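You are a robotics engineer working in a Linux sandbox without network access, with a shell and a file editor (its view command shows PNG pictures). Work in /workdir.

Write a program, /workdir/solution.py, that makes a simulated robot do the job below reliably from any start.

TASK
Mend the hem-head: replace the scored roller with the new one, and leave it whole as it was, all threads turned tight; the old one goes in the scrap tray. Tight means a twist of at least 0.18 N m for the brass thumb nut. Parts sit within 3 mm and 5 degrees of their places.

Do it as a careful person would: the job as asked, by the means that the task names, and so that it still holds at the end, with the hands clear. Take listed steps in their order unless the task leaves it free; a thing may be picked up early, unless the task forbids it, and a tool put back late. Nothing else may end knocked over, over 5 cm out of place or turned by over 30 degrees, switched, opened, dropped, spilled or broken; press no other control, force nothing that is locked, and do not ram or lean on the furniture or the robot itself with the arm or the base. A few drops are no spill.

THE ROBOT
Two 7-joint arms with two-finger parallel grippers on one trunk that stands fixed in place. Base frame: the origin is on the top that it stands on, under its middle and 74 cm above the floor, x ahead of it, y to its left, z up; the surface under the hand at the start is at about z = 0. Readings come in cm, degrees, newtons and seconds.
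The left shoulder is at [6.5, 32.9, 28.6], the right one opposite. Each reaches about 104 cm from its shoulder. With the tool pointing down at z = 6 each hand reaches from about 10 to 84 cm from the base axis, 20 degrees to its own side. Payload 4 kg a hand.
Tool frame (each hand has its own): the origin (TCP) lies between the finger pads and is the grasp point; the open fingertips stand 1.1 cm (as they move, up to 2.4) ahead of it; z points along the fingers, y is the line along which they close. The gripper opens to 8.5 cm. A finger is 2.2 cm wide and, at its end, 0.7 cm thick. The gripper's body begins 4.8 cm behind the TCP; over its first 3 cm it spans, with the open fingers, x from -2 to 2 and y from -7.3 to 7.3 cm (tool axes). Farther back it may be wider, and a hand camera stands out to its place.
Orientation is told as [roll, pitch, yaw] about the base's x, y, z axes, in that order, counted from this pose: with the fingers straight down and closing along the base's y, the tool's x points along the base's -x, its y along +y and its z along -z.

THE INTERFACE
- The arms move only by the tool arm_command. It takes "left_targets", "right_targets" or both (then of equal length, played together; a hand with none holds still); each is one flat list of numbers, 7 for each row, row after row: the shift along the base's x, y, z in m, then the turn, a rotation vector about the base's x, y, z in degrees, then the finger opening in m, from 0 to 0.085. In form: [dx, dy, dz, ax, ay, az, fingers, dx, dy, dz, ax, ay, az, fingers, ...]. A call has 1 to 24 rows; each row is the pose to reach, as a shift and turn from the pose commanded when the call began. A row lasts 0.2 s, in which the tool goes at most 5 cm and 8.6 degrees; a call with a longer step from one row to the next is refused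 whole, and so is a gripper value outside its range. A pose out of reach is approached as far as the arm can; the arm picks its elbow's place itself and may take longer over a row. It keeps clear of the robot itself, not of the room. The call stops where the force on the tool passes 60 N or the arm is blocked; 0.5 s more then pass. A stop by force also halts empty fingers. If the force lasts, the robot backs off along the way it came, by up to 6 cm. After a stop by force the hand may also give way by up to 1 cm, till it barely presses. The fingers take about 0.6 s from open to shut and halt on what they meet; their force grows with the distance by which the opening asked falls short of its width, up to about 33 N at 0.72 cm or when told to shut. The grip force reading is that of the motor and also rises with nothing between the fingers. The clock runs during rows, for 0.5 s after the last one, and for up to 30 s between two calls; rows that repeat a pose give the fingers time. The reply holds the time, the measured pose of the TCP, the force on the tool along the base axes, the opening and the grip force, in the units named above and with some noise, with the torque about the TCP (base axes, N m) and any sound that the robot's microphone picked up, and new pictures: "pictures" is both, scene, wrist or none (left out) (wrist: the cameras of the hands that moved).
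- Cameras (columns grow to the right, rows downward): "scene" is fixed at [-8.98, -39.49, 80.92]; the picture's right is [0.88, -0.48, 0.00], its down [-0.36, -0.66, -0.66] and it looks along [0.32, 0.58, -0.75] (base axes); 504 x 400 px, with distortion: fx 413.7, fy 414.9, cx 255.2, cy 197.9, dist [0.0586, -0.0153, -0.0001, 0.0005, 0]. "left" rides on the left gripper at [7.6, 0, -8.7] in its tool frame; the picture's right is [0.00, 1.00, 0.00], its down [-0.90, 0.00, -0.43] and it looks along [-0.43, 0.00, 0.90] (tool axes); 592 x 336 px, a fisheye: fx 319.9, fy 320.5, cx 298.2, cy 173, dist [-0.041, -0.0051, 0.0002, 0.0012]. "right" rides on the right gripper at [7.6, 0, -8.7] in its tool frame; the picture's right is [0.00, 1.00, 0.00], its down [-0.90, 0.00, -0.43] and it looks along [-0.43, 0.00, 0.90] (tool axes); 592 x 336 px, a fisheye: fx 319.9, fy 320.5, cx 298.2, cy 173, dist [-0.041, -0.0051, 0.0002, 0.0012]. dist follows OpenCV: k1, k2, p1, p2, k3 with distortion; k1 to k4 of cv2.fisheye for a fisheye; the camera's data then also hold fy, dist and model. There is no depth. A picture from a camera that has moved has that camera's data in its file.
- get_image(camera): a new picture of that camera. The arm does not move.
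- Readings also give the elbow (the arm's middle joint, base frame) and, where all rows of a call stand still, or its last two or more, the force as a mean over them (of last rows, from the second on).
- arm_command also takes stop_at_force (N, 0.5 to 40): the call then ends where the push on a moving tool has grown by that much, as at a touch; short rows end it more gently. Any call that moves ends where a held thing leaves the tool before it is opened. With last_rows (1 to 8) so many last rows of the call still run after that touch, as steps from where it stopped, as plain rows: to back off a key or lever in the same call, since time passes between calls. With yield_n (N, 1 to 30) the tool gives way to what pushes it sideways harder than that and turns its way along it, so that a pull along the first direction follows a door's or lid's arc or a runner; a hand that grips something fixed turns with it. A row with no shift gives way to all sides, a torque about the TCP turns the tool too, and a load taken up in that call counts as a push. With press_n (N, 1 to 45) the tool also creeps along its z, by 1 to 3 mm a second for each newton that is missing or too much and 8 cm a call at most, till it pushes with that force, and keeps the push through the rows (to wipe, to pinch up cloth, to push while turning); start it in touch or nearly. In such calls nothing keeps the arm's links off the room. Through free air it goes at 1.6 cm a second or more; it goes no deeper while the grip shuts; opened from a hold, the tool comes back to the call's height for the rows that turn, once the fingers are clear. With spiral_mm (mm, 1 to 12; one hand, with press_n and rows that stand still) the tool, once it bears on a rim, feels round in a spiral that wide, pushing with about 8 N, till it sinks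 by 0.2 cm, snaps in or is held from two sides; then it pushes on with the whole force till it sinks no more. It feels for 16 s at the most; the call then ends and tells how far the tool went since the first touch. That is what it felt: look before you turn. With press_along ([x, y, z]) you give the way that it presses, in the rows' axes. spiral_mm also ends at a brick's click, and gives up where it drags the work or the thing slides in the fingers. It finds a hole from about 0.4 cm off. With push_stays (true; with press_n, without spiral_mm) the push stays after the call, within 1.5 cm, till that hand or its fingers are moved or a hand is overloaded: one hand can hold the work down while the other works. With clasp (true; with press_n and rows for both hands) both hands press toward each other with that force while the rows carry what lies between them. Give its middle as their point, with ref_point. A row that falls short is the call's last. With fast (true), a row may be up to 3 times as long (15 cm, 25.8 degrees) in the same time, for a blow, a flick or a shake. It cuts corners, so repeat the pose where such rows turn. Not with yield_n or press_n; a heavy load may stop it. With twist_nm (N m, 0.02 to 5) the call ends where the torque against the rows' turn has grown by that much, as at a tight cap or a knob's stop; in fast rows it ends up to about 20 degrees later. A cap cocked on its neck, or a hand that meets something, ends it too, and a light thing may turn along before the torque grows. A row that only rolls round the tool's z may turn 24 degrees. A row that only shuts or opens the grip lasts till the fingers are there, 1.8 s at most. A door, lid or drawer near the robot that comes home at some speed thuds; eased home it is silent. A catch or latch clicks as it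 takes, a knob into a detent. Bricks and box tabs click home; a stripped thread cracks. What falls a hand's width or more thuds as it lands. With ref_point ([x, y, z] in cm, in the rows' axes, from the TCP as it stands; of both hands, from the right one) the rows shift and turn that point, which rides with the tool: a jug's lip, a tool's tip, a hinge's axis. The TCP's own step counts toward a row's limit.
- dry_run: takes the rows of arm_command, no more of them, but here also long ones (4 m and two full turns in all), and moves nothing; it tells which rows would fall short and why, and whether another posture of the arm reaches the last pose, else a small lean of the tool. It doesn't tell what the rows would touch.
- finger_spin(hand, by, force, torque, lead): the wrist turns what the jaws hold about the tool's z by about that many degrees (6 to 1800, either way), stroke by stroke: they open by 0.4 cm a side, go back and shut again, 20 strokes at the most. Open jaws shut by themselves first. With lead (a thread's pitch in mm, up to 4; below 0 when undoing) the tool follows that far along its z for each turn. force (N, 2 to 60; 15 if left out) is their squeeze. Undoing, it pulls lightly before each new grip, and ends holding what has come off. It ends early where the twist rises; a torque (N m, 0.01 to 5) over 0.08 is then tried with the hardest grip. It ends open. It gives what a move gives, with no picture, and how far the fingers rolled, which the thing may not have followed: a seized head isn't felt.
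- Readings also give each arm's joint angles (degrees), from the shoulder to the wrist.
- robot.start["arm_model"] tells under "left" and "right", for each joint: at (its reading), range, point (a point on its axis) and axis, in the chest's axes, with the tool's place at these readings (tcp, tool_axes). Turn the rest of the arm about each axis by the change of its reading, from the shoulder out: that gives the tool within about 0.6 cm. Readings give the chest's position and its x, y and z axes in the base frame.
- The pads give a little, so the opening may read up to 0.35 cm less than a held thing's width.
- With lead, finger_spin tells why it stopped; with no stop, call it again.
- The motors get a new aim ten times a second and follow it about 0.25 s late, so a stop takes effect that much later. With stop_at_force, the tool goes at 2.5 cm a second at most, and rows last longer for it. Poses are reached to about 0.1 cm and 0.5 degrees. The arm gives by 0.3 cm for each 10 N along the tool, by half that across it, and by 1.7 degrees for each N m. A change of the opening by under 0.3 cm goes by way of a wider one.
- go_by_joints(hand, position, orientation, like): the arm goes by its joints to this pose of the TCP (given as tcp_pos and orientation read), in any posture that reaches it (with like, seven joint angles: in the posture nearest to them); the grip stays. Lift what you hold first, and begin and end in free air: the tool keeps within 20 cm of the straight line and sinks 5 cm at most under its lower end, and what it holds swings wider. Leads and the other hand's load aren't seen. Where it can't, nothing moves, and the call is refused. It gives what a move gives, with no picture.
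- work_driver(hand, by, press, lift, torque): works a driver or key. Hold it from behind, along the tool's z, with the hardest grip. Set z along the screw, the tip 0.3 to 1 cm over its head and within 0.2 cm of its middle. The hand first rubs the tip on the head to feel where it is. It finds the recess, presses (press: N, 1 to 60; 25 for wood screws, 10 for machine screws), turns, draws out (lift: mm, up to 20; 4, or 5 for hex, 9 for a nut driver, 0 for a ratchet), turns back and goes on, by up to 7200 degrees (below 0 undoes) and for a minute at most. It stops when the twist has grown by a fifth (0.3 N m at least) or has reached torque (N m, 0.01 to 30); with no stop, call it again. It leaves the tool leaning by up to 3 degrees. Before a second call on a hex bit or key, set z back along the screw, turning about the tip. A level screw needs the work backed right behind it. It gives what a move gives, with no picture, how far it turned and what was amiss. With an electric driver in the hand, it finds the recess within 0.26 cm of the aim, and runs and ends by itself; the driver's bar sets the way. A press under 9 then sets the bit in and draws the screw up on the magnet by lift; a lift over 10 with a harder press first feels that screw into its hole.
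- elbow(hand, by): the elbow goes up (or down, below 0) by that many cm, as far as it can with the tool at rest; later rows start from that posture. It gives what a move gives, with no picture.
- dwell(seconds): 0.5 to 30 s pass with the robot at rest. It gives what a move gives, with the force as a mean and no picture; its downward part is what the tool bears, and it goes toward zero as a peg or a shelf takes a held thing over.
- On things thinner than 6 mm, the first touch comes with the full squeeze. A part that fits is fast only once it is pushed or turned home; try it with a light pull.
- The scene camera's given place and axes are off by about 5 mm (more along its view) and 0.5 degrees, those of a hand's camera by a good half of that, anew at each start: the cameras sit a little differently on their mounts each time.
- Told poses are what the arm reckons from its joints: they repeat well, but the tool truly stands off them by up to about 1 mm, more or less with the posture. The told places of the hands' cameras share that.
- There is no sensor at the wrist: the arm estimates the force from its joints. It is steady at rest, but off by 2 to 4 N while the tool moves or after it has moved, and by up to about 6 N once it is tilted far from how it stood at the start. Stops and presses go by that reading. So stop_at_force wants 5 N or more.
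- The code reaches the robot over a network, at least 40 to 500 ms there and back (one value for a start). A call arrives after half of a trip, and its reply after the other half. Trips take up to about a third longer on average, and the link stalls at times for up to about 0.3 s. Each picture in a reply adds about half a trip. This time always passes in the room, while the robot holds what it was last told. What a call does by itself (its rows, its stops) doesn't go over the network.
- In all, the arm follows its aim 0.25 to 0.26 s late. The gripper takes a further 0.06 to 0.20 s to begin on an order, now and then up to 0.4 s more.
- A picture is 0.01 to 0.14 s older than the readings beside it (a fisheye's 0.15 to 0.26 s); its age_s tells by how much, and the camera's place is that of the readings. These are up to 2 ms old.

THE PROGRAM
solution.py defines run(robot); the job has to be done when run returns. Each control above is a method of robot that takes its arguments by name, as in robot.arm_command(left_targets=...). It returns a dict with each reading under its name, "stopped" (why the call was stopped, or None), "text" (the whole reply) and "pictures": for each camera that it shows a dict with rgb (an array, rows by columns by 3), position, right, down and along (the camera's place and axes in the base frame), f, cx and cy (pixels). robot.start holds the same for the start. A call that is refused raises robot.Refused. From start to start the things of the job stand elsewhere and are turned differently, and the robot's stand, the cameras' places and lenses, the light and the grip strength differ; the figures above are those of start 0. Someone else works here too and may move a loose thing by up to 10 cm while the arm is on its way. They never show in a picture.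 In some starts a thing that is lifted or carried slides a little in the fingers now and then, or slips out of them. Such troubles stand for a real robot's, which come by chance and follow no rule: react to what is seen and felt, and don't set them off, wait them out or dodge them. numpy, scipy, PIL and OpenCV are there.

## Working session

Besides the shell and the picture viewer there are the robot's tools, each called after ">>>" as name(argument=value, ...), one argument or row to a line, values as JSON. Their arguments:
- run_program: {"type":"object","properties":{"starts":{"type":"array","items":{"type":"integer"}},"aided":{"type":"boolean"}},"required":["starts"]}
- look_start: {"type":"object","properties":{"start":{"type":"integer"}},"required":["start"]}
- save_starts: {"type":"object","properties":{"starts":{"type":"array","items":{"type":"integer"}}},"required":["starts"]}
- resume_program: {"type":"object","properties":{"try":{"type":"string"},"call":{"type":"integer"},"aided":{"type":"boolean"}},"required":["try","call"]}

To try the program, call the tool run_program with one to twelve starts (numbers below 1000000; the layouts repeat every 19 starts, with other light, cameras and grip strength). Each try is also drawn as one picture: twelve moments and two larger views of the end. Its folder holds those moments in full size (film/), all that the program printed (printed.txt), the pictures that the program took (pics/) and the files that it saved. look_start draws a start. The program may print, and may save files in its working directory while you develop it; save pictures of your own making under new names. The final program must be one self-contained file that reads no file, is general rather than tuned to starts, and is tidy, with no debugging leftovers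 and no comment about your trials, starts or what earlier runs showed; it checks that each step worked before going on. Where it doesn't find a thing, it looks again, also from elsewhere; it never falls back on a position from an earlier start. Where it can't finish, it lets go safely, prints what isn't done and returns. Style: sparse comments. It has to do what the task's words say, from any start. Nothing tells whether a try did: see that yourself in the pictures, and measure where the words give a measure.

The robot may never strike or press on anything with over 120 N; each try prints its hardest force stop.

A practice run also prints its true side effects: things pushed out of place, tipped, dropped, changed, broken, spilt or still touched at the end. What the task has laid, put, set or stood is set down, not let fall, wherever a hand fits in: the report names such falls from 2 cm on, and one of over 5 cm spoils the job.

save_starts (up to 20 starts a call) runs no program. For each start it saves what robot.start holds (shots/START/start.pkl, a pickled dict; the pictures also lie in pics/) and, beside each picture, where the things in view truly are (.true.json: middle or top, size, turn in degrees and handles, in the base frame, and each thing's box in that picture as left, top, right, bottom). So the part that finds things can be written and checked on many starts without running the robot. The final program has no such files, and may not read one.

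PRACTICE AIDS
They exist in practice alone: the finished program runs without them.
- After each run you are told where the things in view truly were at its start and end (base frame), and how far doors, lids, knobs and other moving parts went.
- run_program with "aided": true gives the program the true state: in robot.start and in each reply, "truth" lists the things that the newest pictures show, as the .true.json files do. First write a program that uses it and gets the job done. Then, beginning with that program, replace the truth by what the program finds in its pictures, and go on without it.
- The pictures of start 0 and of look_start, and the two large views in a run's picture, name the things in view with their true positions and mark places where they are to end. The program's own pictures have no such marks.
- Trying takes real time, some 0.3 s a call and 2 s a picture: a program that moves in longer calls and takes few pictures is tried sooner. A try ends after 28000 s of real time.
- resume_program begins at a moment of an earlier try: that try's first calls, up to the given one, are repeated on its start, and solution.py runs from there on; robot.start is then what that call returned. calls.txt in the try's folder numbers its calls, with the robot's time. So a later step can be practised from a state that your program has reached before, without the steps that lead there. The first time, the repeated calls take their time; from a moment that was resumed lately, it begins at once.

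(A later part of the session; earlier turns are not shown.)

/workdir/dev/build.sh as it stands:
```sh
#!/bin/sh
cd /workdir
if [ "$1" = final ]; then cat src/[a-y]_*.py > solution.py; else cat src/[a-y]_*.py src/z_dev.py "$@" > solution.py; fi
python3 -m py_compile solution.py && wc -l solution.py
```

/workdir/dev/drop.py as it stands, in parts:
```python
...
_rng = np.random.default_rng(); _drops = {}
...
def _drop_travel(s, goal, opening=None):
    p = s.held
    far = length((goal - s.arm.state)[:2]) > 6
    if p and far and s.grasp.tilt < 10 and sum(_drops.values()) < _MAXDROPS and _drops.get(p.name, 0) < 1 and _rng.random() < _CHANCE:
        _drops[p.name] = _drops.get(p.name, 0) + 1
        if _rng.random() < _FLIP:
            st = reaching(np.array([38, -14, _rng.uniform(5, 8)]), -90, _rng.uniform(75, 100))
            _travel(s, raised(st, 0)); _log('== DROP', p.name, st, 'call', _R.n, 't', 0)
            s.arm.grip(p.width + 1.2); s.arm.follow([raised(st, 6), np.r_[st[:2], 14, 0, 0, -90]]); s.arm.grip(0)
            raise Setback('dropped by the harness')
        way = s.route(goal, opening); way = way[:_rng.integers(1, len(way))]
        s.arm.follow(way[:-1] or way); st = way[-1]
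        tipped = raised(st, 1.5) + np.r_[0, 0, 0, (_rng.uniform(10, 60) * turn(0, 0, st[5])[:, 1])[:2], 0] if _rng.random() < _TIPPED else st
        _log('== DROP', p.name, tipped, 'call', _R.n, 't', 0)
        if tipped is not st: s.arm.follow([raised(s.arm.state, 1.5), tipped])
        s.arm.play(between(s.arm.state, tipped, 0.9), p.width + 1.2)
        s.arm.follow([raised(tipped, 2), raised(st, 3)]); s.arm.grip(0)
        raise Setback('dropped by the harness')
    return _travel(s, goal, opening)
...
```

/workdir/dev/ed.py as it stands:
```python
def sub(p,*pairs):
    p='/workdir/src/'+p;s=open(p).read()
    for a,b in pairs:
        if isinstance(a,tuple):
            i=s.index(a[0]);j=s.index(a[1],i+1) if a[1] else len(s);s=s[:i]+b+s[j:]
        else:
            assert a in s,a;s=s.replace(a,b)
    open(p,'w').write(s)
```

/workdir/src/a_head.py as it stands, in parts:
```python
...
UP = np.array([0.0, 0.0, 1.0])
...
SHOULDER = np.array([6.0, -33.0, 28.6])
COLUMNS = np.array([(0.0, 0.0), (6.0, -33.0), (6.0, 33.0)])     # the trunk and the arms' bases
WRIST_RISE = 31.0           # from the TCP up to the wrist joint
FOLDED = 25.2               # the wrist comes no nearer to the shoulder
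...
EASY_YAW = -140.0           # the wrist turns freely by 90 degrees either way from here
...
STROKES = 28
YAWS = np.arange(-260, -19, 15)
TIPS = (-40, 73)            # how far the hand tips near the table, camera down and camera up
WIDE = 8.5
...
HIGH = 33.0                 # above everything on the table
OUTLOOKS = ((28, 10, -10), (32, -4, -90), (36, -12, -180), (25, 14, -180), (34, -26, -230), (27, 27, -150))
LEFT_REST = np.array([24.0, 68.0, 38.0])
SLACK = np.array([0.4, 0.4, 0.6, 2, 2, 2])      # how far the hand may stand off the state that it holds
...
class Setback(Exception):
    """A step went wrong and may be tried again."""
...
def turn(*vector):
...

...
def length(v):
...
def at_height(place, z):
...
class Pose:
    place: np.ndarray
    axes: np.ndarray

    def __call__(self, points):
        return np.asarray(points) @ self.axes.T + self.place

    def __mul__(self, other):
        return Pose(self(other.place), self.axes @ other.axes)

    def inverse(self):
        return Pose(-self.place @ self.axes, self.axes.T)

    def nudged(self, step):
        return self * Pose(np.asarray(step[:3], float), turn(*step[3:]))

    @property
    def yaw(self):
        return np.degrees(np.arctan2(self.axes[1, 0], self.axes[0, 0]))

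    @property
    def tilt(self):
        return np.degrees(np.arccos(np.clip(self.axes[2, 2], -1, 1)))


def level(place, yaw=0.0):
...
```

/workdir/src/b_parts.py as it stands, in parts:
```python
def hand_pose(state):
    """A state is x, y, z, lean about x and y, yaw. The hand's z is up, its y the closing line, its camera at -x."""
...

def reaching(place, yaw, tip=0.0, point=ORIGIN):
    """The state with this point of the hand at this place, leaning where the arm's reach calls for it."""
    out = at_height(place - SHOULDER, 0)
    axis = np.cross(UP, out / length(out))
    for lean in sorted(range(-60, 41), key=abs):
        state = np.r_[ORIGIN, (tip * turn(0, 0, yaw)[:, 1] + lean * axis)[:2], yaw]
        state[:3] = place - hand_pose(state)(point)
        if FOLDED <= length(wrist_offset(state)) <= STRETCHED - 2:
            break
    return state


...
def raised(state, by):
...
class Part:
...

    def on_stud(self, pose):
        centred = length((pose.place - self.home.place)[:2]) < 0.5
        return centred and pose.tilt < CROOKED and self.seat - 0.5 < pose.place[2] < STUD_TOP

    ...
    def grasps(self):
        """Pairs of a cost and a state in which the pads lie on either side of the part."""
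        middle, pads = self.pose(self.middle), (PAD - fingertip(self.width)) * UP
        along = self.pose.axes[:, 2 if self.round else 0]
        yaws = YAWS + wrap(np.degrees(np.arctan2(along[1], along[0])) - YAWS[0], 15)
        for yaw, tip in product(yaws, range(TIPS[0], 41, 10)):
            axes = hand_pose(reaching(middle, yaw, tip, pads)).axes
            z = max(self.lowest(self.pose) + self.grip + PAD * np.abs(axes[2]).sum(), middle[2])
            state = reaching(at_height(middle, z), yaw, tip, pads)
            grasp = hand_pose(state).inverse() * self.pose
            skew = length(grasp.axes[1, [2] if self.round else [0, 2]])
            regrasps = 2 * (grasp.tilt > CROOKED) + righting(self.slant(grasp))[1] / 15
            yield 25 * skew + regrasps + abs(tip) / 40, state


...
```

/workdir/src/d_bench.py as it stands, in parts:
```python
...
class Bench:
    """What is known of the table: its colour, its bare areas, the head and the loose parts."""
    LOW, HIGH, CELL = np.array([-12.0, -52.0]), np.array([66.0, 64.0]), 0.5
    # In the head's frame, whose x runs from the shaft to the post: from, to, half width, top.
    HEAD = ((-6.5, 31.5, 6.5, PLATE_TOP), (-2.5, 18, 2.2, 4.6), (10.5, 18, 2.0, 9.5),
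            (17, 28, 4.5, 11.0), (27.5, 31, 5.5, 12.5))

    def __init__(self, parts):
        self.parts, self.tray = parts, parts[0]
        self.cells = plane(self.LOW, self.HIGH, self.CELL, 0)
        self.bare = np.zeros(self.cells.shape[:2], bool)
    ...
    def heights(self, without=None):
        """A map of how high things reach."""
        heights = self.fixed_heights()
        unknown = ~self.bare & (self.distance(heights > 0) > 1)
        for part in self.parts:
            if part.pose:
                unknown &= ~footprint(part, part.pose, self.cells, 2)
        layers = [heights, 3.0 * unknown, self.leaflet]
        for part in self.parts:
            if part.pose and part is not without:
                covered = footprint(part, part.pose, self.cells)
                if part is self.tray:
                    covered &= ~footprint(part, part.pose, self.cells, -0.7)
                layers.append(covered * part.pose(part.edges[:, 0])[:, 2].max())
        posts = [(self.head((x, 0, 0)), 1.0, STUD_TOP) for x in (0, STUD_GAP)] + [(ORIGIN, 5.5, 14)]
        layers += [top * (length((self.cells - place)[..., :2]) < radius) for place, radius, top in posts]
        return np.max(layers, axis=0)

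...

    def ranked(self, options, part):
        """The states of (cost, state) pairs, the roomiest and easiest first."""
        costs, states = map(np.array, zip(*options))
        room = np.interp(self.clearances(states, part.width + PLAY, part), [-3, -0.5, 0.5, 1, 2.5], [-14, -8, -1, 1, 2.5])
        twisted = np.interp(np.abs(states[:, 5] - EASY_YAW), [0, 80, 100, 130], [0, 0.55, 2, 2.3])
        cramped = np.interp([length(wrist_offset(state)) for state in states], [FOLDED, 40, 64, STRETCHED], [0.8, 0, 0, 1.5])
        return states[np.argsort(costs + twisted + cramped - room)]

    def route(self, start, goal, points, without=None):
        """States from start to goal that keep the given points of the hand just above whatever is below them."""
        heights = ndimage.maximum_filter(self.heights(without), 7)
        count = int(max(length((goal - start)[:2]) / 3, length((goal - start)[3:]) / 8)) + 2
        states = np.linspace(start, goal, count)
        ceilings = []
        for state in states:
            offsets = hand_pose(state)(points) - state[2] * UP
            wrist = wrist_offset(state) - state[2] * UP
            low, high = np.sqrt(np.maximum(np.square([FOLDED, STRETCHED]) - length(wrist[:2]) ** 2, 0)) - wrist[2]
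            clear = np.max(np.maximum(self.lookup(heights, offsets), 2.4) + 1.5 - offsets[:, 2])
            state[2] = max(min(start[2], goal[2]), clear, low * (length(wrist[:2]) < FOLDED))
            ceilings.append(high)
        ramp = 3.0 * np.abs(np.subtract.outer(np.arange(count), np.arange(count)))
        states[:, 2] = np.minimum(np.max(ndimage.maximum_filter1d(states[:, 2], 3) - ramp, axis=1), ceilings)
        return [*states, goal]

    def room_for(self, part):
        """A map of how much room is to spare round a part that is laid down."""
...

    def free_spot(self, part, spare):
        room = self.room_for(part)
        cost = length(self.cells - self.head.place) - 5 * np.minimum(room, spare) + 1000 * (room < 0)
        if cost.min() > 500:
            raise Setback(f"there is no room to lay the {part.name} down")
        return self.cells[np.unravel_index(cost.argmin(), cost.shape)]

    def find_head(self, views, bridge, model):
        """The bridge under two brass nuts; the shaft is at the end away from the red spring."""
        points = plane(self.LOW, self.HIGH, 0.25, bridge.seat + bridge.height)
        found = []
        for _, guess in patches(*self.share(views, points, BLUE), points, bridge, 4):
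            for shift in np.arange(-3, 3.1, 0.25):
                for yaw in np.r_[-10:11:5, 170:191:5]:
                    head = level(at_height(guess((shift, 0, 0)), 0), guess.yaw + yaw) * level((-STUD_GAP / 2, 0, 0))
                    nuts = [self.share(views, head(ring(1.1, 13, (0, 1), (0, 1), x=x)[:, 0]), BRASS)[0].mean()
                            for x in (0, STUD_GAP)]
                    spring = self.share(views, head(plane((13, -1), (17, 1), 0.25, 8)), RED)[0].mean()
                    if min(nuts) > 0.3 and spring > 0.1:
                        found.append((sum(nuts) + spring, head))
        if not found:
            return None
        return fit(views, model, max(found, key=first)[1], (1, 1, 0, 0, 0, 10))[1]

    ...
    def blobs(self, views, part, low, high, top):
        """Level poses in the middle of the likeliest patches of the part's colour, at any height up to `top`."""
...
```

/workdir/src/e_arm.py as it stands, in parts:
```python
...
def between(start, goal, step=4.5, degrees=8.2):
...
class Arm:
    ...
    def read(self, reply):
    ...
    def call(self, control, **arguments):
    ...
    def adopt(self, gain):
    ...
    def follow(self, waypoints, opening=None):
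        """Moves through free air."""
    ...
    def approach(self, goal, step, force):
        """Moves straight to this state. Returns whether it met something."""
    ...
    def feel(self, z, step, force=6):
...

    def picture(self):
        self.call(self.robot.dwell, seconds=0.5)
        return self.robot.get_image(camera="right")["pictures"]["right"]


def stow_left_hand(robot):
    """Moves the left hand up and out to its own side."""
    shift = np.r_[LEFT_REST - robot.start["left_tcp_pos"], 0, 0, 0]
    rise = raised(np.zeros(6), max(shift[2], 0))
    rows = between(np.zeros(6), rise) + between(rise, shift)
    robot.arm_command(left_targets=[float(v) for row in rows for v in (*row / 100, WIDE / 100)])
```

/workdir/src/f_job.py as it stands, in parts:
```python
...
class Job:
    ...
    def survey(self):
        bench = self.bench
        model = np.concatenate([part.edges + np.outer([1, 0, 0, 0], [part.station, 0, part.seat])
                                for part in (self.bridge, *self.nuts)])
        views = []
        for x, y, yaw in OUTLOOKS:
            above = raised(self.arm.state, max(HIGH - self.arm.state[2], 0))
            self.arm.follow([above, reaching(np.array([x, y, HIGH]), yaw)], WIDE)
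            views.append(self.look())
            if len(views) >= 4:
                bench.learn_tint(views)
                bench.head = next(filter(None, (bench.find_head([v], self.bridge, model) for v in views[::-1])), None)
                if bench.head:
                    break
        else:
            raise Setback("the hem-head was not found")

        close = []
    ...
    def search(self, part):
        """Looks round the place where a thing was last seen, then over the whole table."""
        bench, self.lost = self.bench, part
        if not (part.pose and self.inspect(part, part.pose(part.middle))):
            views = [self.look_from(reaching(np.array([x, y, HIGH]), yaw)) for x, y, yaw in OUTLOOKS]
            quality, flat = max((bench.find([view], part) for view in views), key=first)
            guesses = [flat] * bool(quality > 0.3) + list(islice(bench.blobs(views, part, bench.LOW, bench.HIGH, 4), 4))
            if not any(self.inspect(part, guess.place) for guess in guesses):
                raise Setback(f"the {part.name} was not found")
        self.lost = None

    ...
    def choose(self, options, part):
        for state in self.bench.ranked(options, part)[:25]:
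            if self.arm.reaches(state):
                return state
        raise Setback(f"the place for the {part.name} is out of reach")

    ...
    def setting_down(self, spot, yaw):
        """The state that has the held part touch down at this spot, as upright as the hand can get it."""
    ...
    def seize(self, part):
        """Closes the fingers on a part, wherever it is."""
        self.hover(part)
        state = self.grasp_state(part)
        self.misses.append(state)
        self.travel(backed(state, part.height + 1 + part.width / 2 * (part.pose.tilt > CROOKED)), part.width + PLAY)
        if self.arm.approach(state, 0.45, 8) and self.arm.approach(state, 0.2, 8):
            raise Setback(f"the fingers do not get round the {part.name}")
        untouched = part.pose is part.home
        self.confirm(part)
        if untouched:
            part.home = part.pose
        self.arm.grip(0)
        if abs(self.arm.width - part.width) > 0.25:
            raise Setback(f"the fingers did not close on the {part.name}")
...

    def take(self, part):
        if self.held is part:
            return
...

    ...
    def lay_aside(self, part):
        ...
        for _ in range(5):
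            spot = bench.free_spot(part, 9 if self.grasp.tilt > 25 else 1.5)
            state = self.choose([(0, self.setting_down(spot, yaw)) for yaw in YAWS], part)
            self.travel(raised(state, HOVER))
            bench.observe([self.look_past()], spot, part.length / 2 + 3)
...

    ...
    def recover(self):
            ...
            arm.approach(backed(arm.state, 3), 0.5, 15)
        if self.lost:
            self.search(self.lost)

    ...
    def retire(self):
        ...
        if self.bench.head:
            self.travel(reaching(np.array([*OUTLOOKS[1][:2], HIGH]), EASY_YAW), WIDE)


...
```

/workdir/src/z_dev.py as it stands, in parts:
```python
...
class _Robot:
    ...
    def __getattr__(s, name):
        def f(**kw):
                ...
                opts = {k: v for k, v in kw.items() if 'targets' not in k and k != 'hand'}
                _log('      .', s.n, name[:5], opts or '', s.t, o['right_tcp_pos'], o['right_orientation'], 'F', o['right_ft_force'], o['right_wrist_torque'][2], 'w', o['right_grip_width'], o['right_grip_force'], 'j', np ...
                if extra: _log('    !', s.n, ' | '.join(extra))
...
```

View /workdir/m0.png

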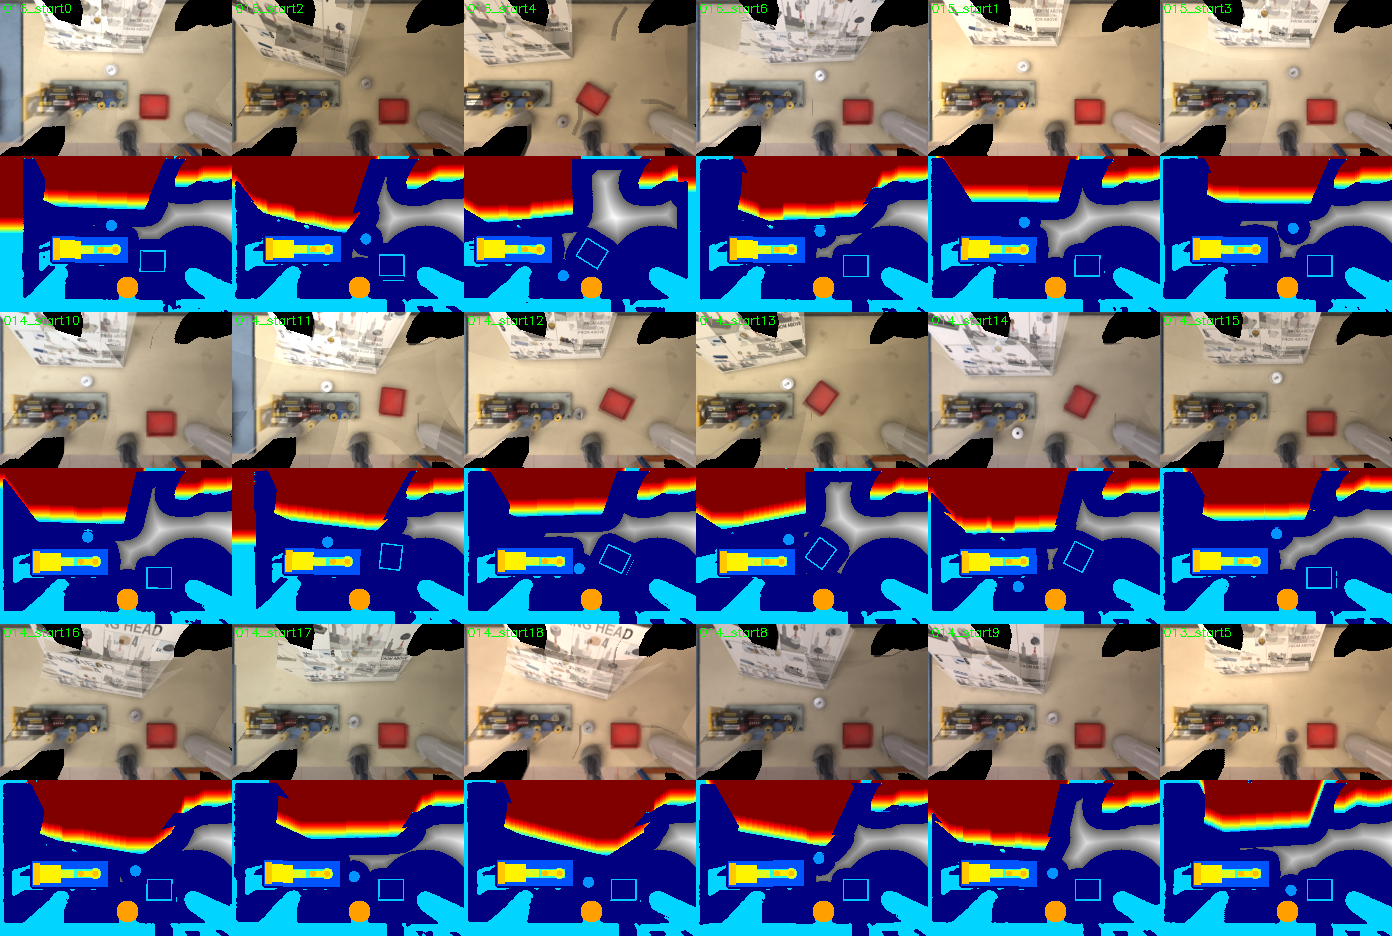

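```bash
cd /workdir && cat > /tmp/e.py <<'E'
exec(open('dev/ed.py').read())
sub('a_head.py',("WRIST_RISE =","UPPER_ARM, FOREARM = 42.1, 31.4\nEASY_JOINTS = (-40, -10, 0, 30, -85, 35, -160), (110, 90, 0, 135, 85, 105, 160)\nWRIST_RISE ="),
("OUTLOOKS = ((28, 10, -10), (32, -4, -90), (36, -12, -180), (25, 14, -180), (34, -26, -230), (27, 27, -150))","OUTLOOKS = ((28, 10, -10), (38, -26, -30), (32, -4, -90), (36, -12, -180), (25, 14, -180), (24, 22, -100))"),
("LEFT_REST = np.array([24.0, 68.0, 38.0])","REST, LEFT_REST = np.array([32.0, -10.0, HIGH]), np.array([10.0, 84.0, 38.0])"),
("YAWS = np.arange(-260, -19, 15)","YAWS = np.arange(-275, 0, 15)"))
sub('b_parts.py',("def reaching(",'''def posture(pose, shoulder=SHOULDER):
    """The joint angles for this pose of the hand, with the elbow straight up."""
    wrist = pose(WRIST_RISE * UP) - shoulder
    bend = np.arccos(np.clip((wrist @ wrist - UPPER_ARM ** 2 - FOREARM ** 2) / (2 * UPPER_ARM * FOREARM), -1, 1))
    lift = np.arctan2(length(wrist[:2]), wrist[2]) - np.angle(UPPER_ARM + FOREARM * np.exp(1j * bend))
    pan, lift, bend = np.degrees([np.arctan2(wrist[1], wrist[0]), lift, bend])
    rest = (turn(0, 0, pan) @ turn(0, lift + bend, 0)).T @ pose.axes * [1, -1, -1]
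    return np.r_[pan, lift, 0, bend, Rotation.from_matrix(rest).as_euler("ZYZ", degrees=True) * [-1, 1, -1]]


def strain(start, goal):
    """By how many degrees the joints leave their easy ranges on this way."""
    joints = np.array([posture(hand_pose(state)) for state in np.linspace(start, goal, 5)[1:]])
    return np.abs(joints - np.clip(joints, *EASY_JOINTS)).sum()


def reaching('''),
("        along = self.pose.axes[:, 2 if self.round else 0]\n","        along = self.pose.axes[:, 2 if self.round else 0]\n"))
sub('d_bench.py',("np.array([-12.0, -52.0])","np.array([-8.0, -50.0])"),
("    def ranked(self, options, part):","    def ranked(self, start, options, part):"),
(("        cramped = ","\n    def route"),"""        strained = np.array([strain(start, state) for state in states]) / 12
        return states[np.argsort(costs + twisted + strained - room)]
"""),
("        layers = [heights, 3.0 * unknown, self.leaflet]\n","        walls = np.pad(np.zeros(np.subtract(heights.shape, 1)), ((0, 1), (1, 0)), constant_values=HIGH)\n        layers = [heights, 3.0 * unknown, self.leaflet, walls]\n"),
(("    def free_spot(","    def find_head"),'''    def free_spots(self, part, tumbles):
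        """Pairs of a cost and a place to lay a part down: the handiest one, or roomy ones if it is to tumble."""
        room = self.room_for(part)
        if room.max() < -1:
            raise Setback(f"there is no room to lay the {part.name} down")
        if tumbles:
            room, cells = room[::6, ::6], self.cells[::6, ::6]
            return [(-min(room[i, j], 6) / 3, cells[i, j]) for i, j in np.argwhere(room >= min(room.max(), 1))]
        cost = length(self.cells - self.head.place) - 5 * np.minimum(room, 1.5) - 1000 * np.minimum(room, 0)
        return [(0, self.cells[np.unravel_index(cost.argmin(), cost.shape)])]

'''))
sub('e_arm.py',("    def picture(self):",'''    def untangle(self):
        """Brings the arm back to its usual posture if it has left that."""
        if np.abs(posture(self.pose) - self.joints).max() > 80:
            with suppress(Setback):
                self.feel(HIGH, 2, 15)
            self.call(self.robot.go_by_joints, hand="right", position=REST.tolist(), orientation=[0, 0, EASY_YAW],
                      like=posture(level(REST, EASY_YAW)).tolist())
            self.adopt(1)

    def picture(self):'''),
(("def stow_left_hand",None),'''def stow_left_hand(robot):
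    """Moves the left arm up and out to its own side."""
    rise = raised(np.zeros(6), max(LEFT_REST[2] - robot.start["left_tcp_pos"][2], 0))
    robot.arm_command(left_targets=[float(v) for row in between(np.zeros(6), rise) for v in (*row / 100, WIDE / 100)])
    robot.go_by_joints(hand="left", position=LEFT_REST.tolist(), orientation=[0, 0, 0],
                       like=posture(level(LEFT_REST), SHOULDER * [1, -1, 1]).tolist())


'''))
sub('f_job.py',("if len(views) >= 4:","if len(views) >= 5:"),("self.bench.ranked(options, part)","self.bench.ranked(self.arm.state, options, part)"),
("        bench, self.lost = self.bench, part\n","        bench, self.lost = self.bench, part\n        self.arm.untangle()\n"),
("guesses = [flat] * bool(quality > 0.3) + list(islice(bench.blobs(views, part, bench.LOW, bench.HIGH, 4), 4))",
 "guesses = [flat] * bool(quality > 0.5) + list(islice(bench.blobs(views, part, bench.LOW, bench.HIGH, 4), 4))"),
("""            spot = bench.free_spot(part, 9 if self.grasp.tilt > 25 else 1.5)
            state = self.choose([(0, self.setting_down(spot, yaw)) for yaw in YAWS], part)
""","""            spots = bench.free_spots(part, self.grasp.tilt > 35)
            state = self.choose([(cost, self.setting_down(spot, yaw)) for cost, spot in spots for yaw in YAWS], part)
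            spot = at_height((hand_pose(state) * self.grasp)(part.middle), 0)
"""),
("        if self.lost:\n            self.search(self.lost)","        arm.untangle()\n        if self.lost:\n            self.search(self.lost)"),
("reaching(np.array([*OUTLOOKS[1][:2], HIGH]), EASY_YAW)","reaching(REST, EASY_YAW)"),
("        untouched = part.pose is part.home\n","""        if part.on_edge:
            self.topple(part)
        untouched = part.pose is part.home
"""),
("    def take(self, part):",'''    def topple(self, part):
        """Pushes the part between the open fingers over."""
        state, self.lost = raised(self.arm.state, part.width / 2), part
        self.arm.follow([state])
        self.arm.approach(np.r_[hand_pose(state)((0, part.width + 0.5, 0)), state[3:]], 0.4, 6)
        raise Setback(f"the {part.name} stood on its edge")

    def take(self, part):'''))
sub('b_parts.py',("    def on_stud(","""    @property
    def on_edge(self):
        return not self.round and abs(self.pose.axes[2, 1]) > 0.7

    def on_stud("""))
sub('z_dev.py',("'j', np.round(o['right_joint angles']).astype(int).tolist(),","'j', np.round(o['right_joint angles' if s.n > 2 else 'left_joint angles']).astype(int).tolist(),"))
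E
python3 /tmp/e.py
cat > /tmp/b.py <<'E'
exec(open('dev/util.py').read())
import time
print(posture(level((36.99,-6.75,37.87))),posture(level(LEFT_REST),SHOULDER*[1,-1,1]))
for spot in [(32,-22),(36,-28),(42,-22),(40,-36)]:
  for yaw in (-5,-20,-35,-50,-65,-80,-230,-245,-260,-275):
    s=reaching(np.array([*spot,2.6]),yaw,73);print(spot,yaw,posture(hand_pose(s)).round(),hand_pose(s)(31*UP).round(),round(strain(np.r_[25,0,3,0,0,-140],s)))
E
python3 /tmp/b.py
```

```text
[ 40.266  12.656   0.     78.817  -0.     88.527 139.734] [85.515 28.259  0.    55.677 -0.    96.065 94.485]
(32, -22) -5 [  9.  76.   0.  75. -13. 102. 173.] [ 62. -25.  12.] 13
(32, -22) -20 [  1.  74.   0.  81. -20.  97. 171.] [ 60. -32.  12.] 11
(32, -22) -35 [ -7.  73.   0.  88. -27.  90. 171.] [ 56. -39.  12.] 16
(32, -22) -50 [-15.  71.   0.  97. -34.  83. 173.] [ 51. -45.  12.] 23
(32, -22) -65 [-22.  70.   0. 106. -42.  76. 177.] [ 45. -49.  12.] 33
(32, -22) -80 [ -30.   70.    0.  116.  -51.   69. -175.] [ 37. -51.  12.] 75
(32, -22) -230 [ 78.  71.   0. 119.  54.  67. 172.] [13.  1. 12.] 13
(32, -22) -245 [  70.   70.    0.  109.   44.   74. -179.] [19.  5. 12.] 19
(32, -22) -260 [  63.   71.    0.   99.   36.   81. -174.] [27.  7. 12.] 14
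(32, -22) -275 [  55.   72.    0.   90.   29.   88. -171.] [35.  8. 12.] 11
(36, -28) -5 [  2.  78.   0.  66.  -7. 108. 175.] [ 66. -31.  12.] 19
(36, -28) -20 [ -5.  77.   0.  70. -15. 105. 172.] [ 64. -38.  12.] 12
(36, -28) -35 [-12.  75.   0.  76. -22.  99. 169.] [ 60. -45.  12.] 14
(36, -28) -50 [-20.  73.   0.  85. -29.  92. 169.] [ 55. -51.  12.] 19
(36, -28) -65 [-27.  71.   0.  94. -36.  85. 171.] [ 49. -55.  12.] 26
(36, -28) -80 [-35.  70.   0. 104. -44.  77. 176.] [ 41. -57.  12.] 48
(36, -28) -230 [ 68.  72.   0. 127.  68.  65. 161.] [17. -5. 12.] 5
(36, -28) -245 [ 61.  70.   0. 116.  55.  70. 175.] [23. -1. 12.] 15
(36, -28) -260 [  54.   70.    0.  105.   45.   76. -176.] [31.  1. 12.] 16
(36, -28) -275 [  47.   71.    0.   95.   37.   84. -171.] [39.  2. 12.] 11
(42, -22) -5 [  7.  86.   0.  44. -14. 122. 169.] [ 72. -25.  12.] 26
(42, -22) -20 [  1.  83.   0.  53. -22. 115. 164.] [ 70. -32.  12.] 14
(42, -22) -35 [ -6.  79.   0.  63. -29. 106. 162.] [ 66. -39.  12.] 5
(42, -22) -50 [-12.  76.   0.  75. -36.  97. 162.] [ 61. -45.  12.] 10
(42, -22) -65 [-18.  73.   0.  87. -44.  87. 165.] [ 55. -49.  12.] 19
(42, -22) -80 [-24.  71.   0. 100. -54.  79. 172.] [ 47. -51.  12.] 31
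(42, -22) -230 [ 63.  70.   0. 113.  68.  72. 177.] [23.  1. 12.] 17
(42, -22) -245 [  58.   70.    0.  101.   55.   78. -172.] [29.  5. 12.] 12
(42, -22) -260 [  52.   73.    0.   88.   45.   87. -166.] [37.  7. 12.] 6
(42, -22) -275 [  46.   76.    0.   76.   37.   96. -162.] [45.  8. 12.] 2
(40, -36) -5 [  -5.   83.    0.   53.    0.  118. -180.] [ 70. -39.  12.] 33
(40, -36) -20 [-12.  82.   0.  55.  -9. 116. 174.] [ 68. -46.  12.] 25
(40, -36) -35 [-19.  80.   0.  60. -17. 111. 169.] [ 64. -53.  12.] 19
(40, -36) -50 [-26.  78.   0.  68. -24. 105. 166.] [ 59. -59.  12.] 15
(40, -36) -65 [-33.  75.   0.  77. -31.  97. 165.] [ 53. -63.  12.] 19
(40, -36) -80 [-39.  73.   0.  88. -38.  88. 167.] [ 45. -65.  12.] 27
(40, -36) -230 [ 53.  76.   0. 135.  88.  69. 147.] [ 21. -13.  12.] 19
(40, -36) -245 [ 48.  71.   0. 123.  72.  68. 166.] [27. -9. 12.] 6
(40, -36) -260 [ 42.  70.   0. 111.  58.  72. 179.] [35. -7. 12.] 19
(40, -36) -275 [  36.   71.    0.   99.   47.   80. -172.] [43. -6. 12.] 12
```

```bash
cd /workdir && cat > /tmp/e.py <<'E'
exec(open('dev/ed.py').read())
sub('b_parts.py',("    joints = np.array([posture(hand_pose(state)) for state in np.linspace(start, goal, 5)[1:]])\n",
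"    joints = np.unwrap([posture(hand_pose(state)) for state in np.linspace(start, goal, 5)], period=360, axis=0)[1:]\n"))
s=open('/workdir/dev/drop.py').read()
s=s.replace("np.array([38, -14, _rng.uniform(5, 8)]), -90, _rng.uniform(75, 100))","np.array([31, -24, _rng.uniform(4, 7)]), -30, _rng.uniform(75, 95))").replace("np.r_[st[:2], 14, 0, 0, -90]","np.r_[st[:2], 14, 0, 0, -30]").replace("_rng.random() < _FLIP:","_rng.random() < _FLIP and p.round:")
open('/workdir/dev/drop.py','w').write(s)
E
python3 /tmp/e.py; dev/build.sh dev/drop.py
```

```text
1365 solution.py
```

>>> run_program(
  starts=[0,2,4,6],
  aided=true,
)

```text
start 0: the program ran to its end; ended at 2224 s after 1608 calls; force stops 0; side effects: none; picture: runs/017_start0/film.png
truly, at the start (base frame, cm): new roller middle [30.9, 8.0, 1.0], turned -179.0 degrees; bevelled pre-hem roller middle [19.0, 6.0, 9.0], turned -90.0 degrees; blue bearing bridge middle [19.0, 9.6, 10.6], turned -90.0 degrees; brass thumb nut middle [19.0, 6.0, 12.1], turned -90.0 degrees; brass thumb nut middle [19.0, 13.2, 12.1], turned -90.0 degrees; scored roller middle [19.0, 6.0, 5.9], turned -90.0 degrees; scrap tray top [13.3, -12.7, 0.4], turned -91.0 degrees; leaflet middle [49.3, 12.5, 13.3], turned -92.0 degrees; scrap tray middle [13.3, -12.7, 1.4], turned -91.0 degrees
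truly, at the end (base frame, cm): new roller middle [19.0, 6.0, 5.9], turned 176.0 degrees; bevelled pre-hem roller middle [19.0, 6.0, 9.0], turned 25.0 degrees; blue bearing bridge middle [19.0, 9.6, 10.6], turned -90.0 degrees; brass thumb nut middle [19.0, 6.0, 12.1], turned -104.0 degrees; brass thumb nut middle [19.0, 13.2, 12.1], turned -112.0 degrees; scored roller middle [13.3, -12.6, 1.4], turned -164.0 degrees; scrap tray top [13.3, -12.7, 0.4], turned -91.0 degrees; scrap tray middle [13.3, -12.7, 1.4], turned -91.0 degrees; leaflet middle [49.7, 12.6, 13.3], turned -91.0 degrees
Trying again: dropped by the harness.
Trying again: dropped by the harness.
Trying again: dropped by the harness.
Trying again: dropped by the harness.
Trying again: dropped by the harness.
Trying again: the shaft nut could not be turned upright.
Trying again: the shaft nut could not be turned upright.
Trying again: the shaft nut could not be turned upright.
Trying again: the shaft nut could not be turned upright.
Trying again: the shaft nut could not be turned upright.
calls 1608 t 2223.8 cpu 107

start 2: the program ran to its end; ended at 833 s after 514 calls; force stops 0; side effects: none; picture: runs/017_start2/film.png
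truly, at the start (base frame, cm): new roller middle [24.1, -3.2, 1.0], turned -87.0 degrees; bevelled pre-hem roller middle [19.0, 16.0, 9.0], turned -90.0 degrees; blue bearing bridge middle [19.0, 19.6, 10.6], turned -90.0 degrees; brass thumb nut middle [19.0, 16.0, 12.1], turned -90.0 degrees; brass thumb nut middle [19.0, 23.2, 12.1], turned -90.0 degrees; scored roller middle [19.0, 16.0, 5.9], turned -90.0 degrees; scrap tray top [11.0, -16.0, 0.4], turned -90.0 degrees; leaflet middle [41.7, 25.1, 13.3], turned -104.0 degrees; scrap tray middle [11.0, -16.0, 1.4], turned -90.0 degrees
truly, at the end (base frame, cm): new roller middle [30.6, -21.8, 2.8], turned 62.0 degrees; bronze spacer middle [22.5, -12.0, 0.6], turned 139.0 degrees; bevelled pre-hem roller middle [16.2, -4.4, 0.9], turned -90.0 degrees; blue bearing bridge middle [33.5, -10.9, 0.6], turned -155.0 degrees; brass thumb nut middle [43.4, -15.7, 0.9], turned -111.0 degrees; brass thumb nut middle [17.5, 2.1, 0.9], turned -65.0 degrees; scored roller middle [11.1, -15.7, 1.4], turned -165.0 degrees; scrap tray top [11.0, -16.0, 0.4], turned -90.0 degrees; scrap tray middle [11.0, -16.0, 1.4], turned -90.0 degrees; leaflet middle [41.7, 25.1, 13.3], turned -104.0 degrees
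Trying again: dropped by the harness.
Trying again: dropped by the harness.
Trying again: dropped by the harness.
Trying again: dropped by the harness.
Trying again: a pose is out of reach.
Trying again: a pose is out of reach.
Trying again: a pose is out of reach.
Trying again: a pose is out of reach.
Trying again: a pose is out of reach.
Not done: a pose is out of reach.
calls 514 t 832.6 cpu 49

start 4: the program ran to its end; ended at 327 s after 211 calls; force stops 0; side effects: none; picture: runs/017_start4/film.png
truly, at the start (base frame, cm): new roller middle [5.8, 14.2, 1.0], turned 132.0 degrees; bevelled pre-hem roller middle [19.0, 26.0, 9.0], turned -90.0 degrees; blue bearing bridge middle [19.0, 29.6, 10.6], turned -90.0 degrees; brass thumb nut middle [19.0, 26.0, 12.1], turned -90.0 degrees; brass thumb nut middle [19.0, 33.2, 12.1], turned -90.0 degrees; scored roller middle [19.0, 26.0, 5.9], turned -90.0 degrees; scrap tray top [17.0, -0.3, 0.4], turned 58.0 degrees; leaflet middle [44.1, 31.3, 13.3], turned -85.0 degrees; scrap tray middle [17.0, -0.3, 1.4], turned 58.0 degrees
truly, at the end (base frame, cm): new roller middle [5.8, 14.2, 1.0], turned 132.0 degrees; bevelled pre-hem roller middle [19.0, 26.0, 9.0], turned -90.0 degrees; blue bearing bridge middle [19.0, 29.6, 10.6], turned -90.0 degrees; brass thumb nut middle [19.0, 26.0, 12.1], turned -90.0 degrees; brass thumb nut middle [19.0, 33.2, 12.1], turned -90.0 degrees; scored roller middle [19.0, 26.0, 5.9], turned -90.0 degrees; scrap tray top [17.0, -0.3, 0.4], turned 58.0 degrees; scrap tray middle [17.0, -0.3, 1.4], turned 58.0 degrees
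Trying again: a pose is out of reach.
Trying again: a pose is out of reach.
Trying again: a pose is out of reach.
Trying again: a pose is out of reach.
Trying again: a pose is out of reach.
Trying again: a pose is out of reach.
Not done: a pose is out of reach.
calls 211 t 326.8 cpu 10

start 6: the program ran to its end; ended at 1110 s after 729 calls; force stops 0; side effects: head bridge is still touched; picture: runs/017_start6/film.png
truly, at the start (base frame, cm): new roller middle [28.2, 1.8, 1.0], turned -43.0 degrees; bevelled pre-hem roller middle [19.0, 16.0, 9.0], turned -90.0 degrees; blue bearing bridge middle [19.0, 19.6, 10.6], turned -90.0 degrees; brass thumb nut middle [19.0, 16.0, 12.1], turned -90.0 degrees; brass thumb nut middle [19.0, 23.2, 12.1], turned -90.0 degrees; scored roller middle [19.0, 16.0, 5.9], turned -90.0 degrees; scrap tray top [11.0, -16.0, 0.4], turned -90.0 degrees; leaflet middle [44.3, 6.4, 13.3], turned -87.0 degrees
truly, at the end (base frame, cm): new roller middle [19.0, 16.0, 5.9], turned -48.0 degrees; bevelled pre-hem roller middle [19.0, 16.0, 9.0], turned -120.0 degrees; blue bearing bridge middle [30.4, -8.3, 36.0], turned -140.0 degrees; brass thumb nut middle [16.4, 2.5, 0.9], turned -95.0 degrees; brass thumb nut middle [20.5, -3.1, 1.2], turned -154.0 degrees; scored roller middle [10.9, -15.9, 1.4], turned 132.0 degrees; scrap tray top [11.0, -16.0, 0.4], turned -90.0 degrees; leaflet middle [44.3, 6.4, 13.3], turned -87.0 degrees; scrap tray middle [11.0, -16.0, 1.4], turned -90.0 degrees
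Trying again: dropped by the harness.
Trying again: stopped in row 8 (right hand): the arm was blocked; the commanded pose is now the measured one.
Trying again: stopped in row 20 (right hand): the arm was blocked; the commanded pose is now the measured one.
Trying again: dropped by the harness.
Trying again: the spacer is not where it should be.
Trying again: stopped in row 19 (right hand): the arm was blocked (forearm on something outside); the commanded pose is now the measured one.
Trying again: stopped in row 2 (right hand): the arm was blocked; the commanded pose is now the measured one.
Trying again: a pose is out of reach.
Trying again: dropped by the harness.
Trying again: stopped in row 2 (right hand): the arm was blocked (hand on something outside); the commanded pose is now the measured one.
Trying again: there is no room to lay the bridge down.
Trying again: there is no room to lay the bridge down.
Trying again: there is no room to lay the bridge down.
Trying again: there is no room to lay the bridge down.
Trying again: there is no room to lay the bridge down.
Trying again: there is no room to lay the bridge down.
Not done: there is no room to lay the bridge down.
Trying again: there is no room to lay the bridge down.
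Trying again: there is no room to lay the bridge down.
Trying again: there is no room to lay the bridge down.
Trying again: there is no room to lay the bridge down.
Trying again: there is no room to lay the bridge down.
Trying again: there is no room to lay the bridge down.
The hand is not clear: there is no room to lay the bridge down.
calls 729 t 1110.1 cpu 67
```

```bash
cd /workdir && MAX=22 python3 dev/rep.py 'runs/017_start0' | cut -c20-170; grep -A400 '== refit shaft nut' runs/017_start0/log.txt | grep -E '^  (choose|fallen|lower)|  \. choose' | head -14 | sed -E 's/ +/ /g' | cut -c1-150;  MAX=4 python3 dev/rep.py 'runs/017_start4' | cut -c1-220;  MAX=100 python3 dev/rep.py 'runs/017_start2' | cut -c1-200 | tail -14 | head -8
```

```text
| == DROP post nut [ 31. -24. 6.71 42.33 73.31 -30. ] call 86 t 0
 fallen 103 post nut 0.59 [ 29.82 -23.29 0.9 ] T 0 err [ 0.32 -0.19 -0.6 ] true [29.5, -23.1, 1.5] tilt 90 yaw 60.0
 fallen 116 post nut 0.57 [ 29.42 -23.36 1.13] T 53 err [-0.08 -0.26 -0.37] true [29.5, -23.1, 1.5] tilt 90 yaw 60.0
| choose [ 30.05 -23.3 2.78 -2.81 29.87 -174.63] [5.85]
| confirm 121 0.45 [ 28.4 -23.42 0.59] [48.3 27.3 77. ] err [-0.39 -0.2 -0.37] true [29.5, -23.1, 1.5] tilt 90 yaw 60.0
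| choose [ 25.99 -5.39 2.63 -18.24 -15.31 -230. ] [3.54]
| confirm 134 0.51 [26.47 -5.61 0. ] [ 0. 0. 129.8] err [-0.23 -0.11 -0.3 ] true [26.7, -5.5, 1.2] tilt 46 yaw 33.0
| == DROP bridge [ 22.98 -0.82 16.53 -0.03 0.03 -110.1 ] call 203 t 0
allen 221 bridge 0.89 [36.73 -3.44 0.6 ] T 0 err [ 0.03 -0.04 0. ] true [36.7, -3.4, 0.6] tilt 180 yaw -104.0
| find 238 bridge 0.83 [36.64 -3.41 0. ] [ 0. 0. 76.2] err [-0.06 -0.01 0. ] true [36.7, -3.4, 0.6] tilt 180 yaw -104.0
| confirm 243 0.88 [36.63 -3.49 0. ] [ 0. 0. 76.2] err [-0.07 -0.09 0. ] true [36.7, -3.4, 0.6] tilt 180 yaw -104.0
| regard 250 0.91 [ 0.07 -0.04 -2.56] [ 0. -0.1 -0.1] err [-0.11 -0.03 0. ] true [28.6, -17.0, 6.6] tilt 180 yaw -140.0
| == DROP bevelled roller [ 31. -24. 4.02 41.76 72.33 -30. ] call 267 t 0
| fallen 284 bevelled roller 0.81 [ 35.16 -25.79 0.9 ] T 180
| fallen 297 bevelled roller 0.79 [ 35.14 -25.8 0.9 ] T 180
| choose [ 35.78 -25.8 2.46 0.42 40. -180.61] [5.39]
| choose [ 47.88 -27.66 2.8 -55.92 -46.92 -230. ] [2.5]
| lower gap -0.20
| fallen 330 bevelled roller 0.91 [ 46.96 -27.23 0.9 ] T 0
| fallen 343 bevelled roller 0.79 [ 46.95 -27.27 0.9 ] T 0
| == DROP spacer [ 31. -24. 6.07 38.67 66.98 -30. ] call 353 t 0
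allen 370 spacer 0.84 [ 32.17 -23.17 0.6 ] T 0
 . choose [ 30.02 -0.53 2.71 0. 0. -135. ] [1.58]
 . choose [ 30.02 -0.51 2.71 0. 0. -150. ] [2.5]
 fallen 596 shaft nut 0.84 [ 28.05 -22.08 0.9 ] T 0 err [-0.05 0.12 0. ] true [28.1, -22.2, 0.9] tilt 0 yaw 82.0
 fallen 609 shaft nut 0.76 [ 28.04 -22.11 0.9 ] T 0 err [-0.06 0.09 0. ] true [28.1, -22.2, 0.9] tilt 0 yaw 82.0
 choose [ 28.61 -22.68 2.86 28.28 28.28 -225. ] [0.5]
 choose [ 28.65 -22.52 2.94 15. 25.98 -210. ] [1.41]
 choose [ 24.56 -12.03 2.93 -19.28 22.98 -140. ] [2.]
 lower gap 0.00
 choose [ 24.29 -12.12 2.94 -14.14 14.14 -135. ] [2.]
 choose [ 24.34 -12.19 2.94 -10. 17.32 -150. ] [2.5]
 choose [ 30.18 -11. 2.93 -18.89 6.87 -110. ] [2.]
 lower gap 0.02
 . choose [ 29.96 -11.43 2.71 -0. 0. -195. ] [2.5]
 choose [ 30.01 -11.04 2.94 -19.32 5.18 -105. ] [2.5]
## runs/017_start4
  survey | ! 30 right hand out of reach, approached as far as the arm can: row 7 (row 7: the arm would meet the other arm; short by 0.0 cm and 5.0 degrees)
  survey | ! 60 right hand out of reach, approached as far as the arm can: row 7 (row 7: the arm would meet the other arm; short by 0.0 cm and 5.0 degrees)
  survey | ! 90 right hand out of reach, approached as far as the arm can: row 7 (row 7: the arm would meet the other arm; short by 0.0 cm and 4.0 degrees)
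  survey | ! 120 right hand out of reach, approached as far as the arm can: row 7 (row 7: the arm would meet the other arm; short by 0.0 cm and 5.0 degrees)
  search new rolle | ! 439 right hand out of reach, approached as far as the arm can: row 18 (row 18: the arm would meet the robot's body; short by 0.6 cm and 0.0 degrees)
  search new rolle | ! 443 right hand out of reach, approached as far as the arm can: row 4 (row 4: the arm would meet the robot's body; short by 2.5 cm and 1.0 degrees)
  search new rolle | ! 447 right hand out of reach, approached as far as the arm can: row 2 (row 2: the arm would meet the robot's body; short by 0.7 cm and 0.0 degrees)
  search new rolle | fallen 464 new roller 0.48 [17.25 -5.58 2.9 ] T 86 err [-13.35 16.22 0.1 ] true [30.6, -21.8, 2.8] tilt 90 yaw 62.0
  search new rolle | fallen 477 new roller 0.2 [17.32 -3.93 5.22] T 64 err [-13.28 17.87 2.42] true [30.6, -21.8, 2.8] tilt 90 yaw 62.0
  search new rolle | find 499 new roller 0.14 [29.09 9.35 0. ] [0. 0. 0.] err [-1.51 31.15 -1.8 ] true [30.6, -21.8, 2.8] tilt 90 yaw 62.0
  search new rolle | find 499 new roller 0.28 [ 29.93 -21.2 0. ] [0. 0. 0.] err [-0.67 0.6 -1.8 ] true [30.6, -21.8, 2.8] tilt 90 yaw 62.0
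  search new rolle | find 499 new roller 0.0
```

```bash
cd /workdir && MAX=200 python3 dev/rep.py 'runs/017_start6' | grep -v '| ! [0-9]* hardest' | cut -c8-190 | head -42
```

```text
/017_start6
post nut [  | == DROP post nut [ 31. -24. 6.22 40.26 69.73 -30. ] call 85 t 0
h post nut | fallen 102 post nut 0.71 [ 32.53 -25.1 0.9 ] T 180 err [-0.07 -0.1 0. ] true [32.6, -25.0, 0.9] tilt 180 yaw 47.0
side post n | choose [ 32.12 -24.38 2.86 -34.63 -20.01 -59.98] [2.12]
side post n | confirm 119 0.66 [ 32.68 -25.22 1.8 ] [ 180. 0. -180.] err [ 0.08 -0.22 0. ] true [32.6, -25.0, 0.9] tilt 180 yaw 47.0
side post n | choose [ 20.59 -3.31 1.79 -55.92 -46.92 -230. ] [2.12]
side post n | lower gap 0.80
h post nut | fallen 144 post nut 0.64 [20.49 -3.17 1.36] T 48 err [-0.01 -0.07 0.16] true [20.5, -3.1, 1.2] tilt 46 yaw -154.0
side shaft  | ! 208 the right forearm leant on something, up to 28 N | stops so far: 1 | stopped in row 8 (right hand): the arm was blocked; the commanded pose is now the measured one
er | ! 209 the right forearm leant on something, up to 35 N | stops so far: 1
side shaft  | ! 211 the right forearm leant on something, up to 15 N | stops so far: 1
side shaft  | ! 212 stops so far: 1
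side shaft  | ! 213 stops so far: 1
side shaft  | ! 214 stops so far: 1
side shaft  | ! 216 stops so far: 1
side shaft  | ! 218 stops so far: 1
side shaft  | ! 219 stops so far: 1
side shaft  | ! 220 stops so far: 1
side shaft  | ! 221 stops so far: 1
side shaft  | ! 222 stops so far: 1
side shaft  | ! 223 stops so far: 1
side bridge | ! 225 stops so far: 1
side bridge | ! 226 stops so far: 1
side bridge | ! 227 stops so far: 1
side bridge | ! 229 stops so far: 1
side bridge | ! 230 stops so far: 1
side bridge | ! 232 stops so far: 1
side bridge | ! 233 stops so far: 1
side bridge | ! 235 stops so far: 1
side bridge | ! 237 stops so far: 1
side bridge | ! 238 stops so far: 1
side bridge | ! 239 stops so far: 1
side bridge | ! 240 stops so far: 1
side bridge | ! 241 stops so far: 1
side bridge | ! 242 stops so far: 1
side bevell | ! 244 stops so far: 1
side bevell | ! 245 stops so far: 1
side bevell | ! 246 stops so far: 1
side bevell | ! 248 stops so far: 1
side bevell | ! 249 stops so far: 1
side bevell | ! 251 stops so far: 1
side bevell | ! 252 the right forearm leant on something, up to 23 N | stops so far: 2 | stopped in row 20 (right hand): the arm was blocked; the commanded pose is now the measured on
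```

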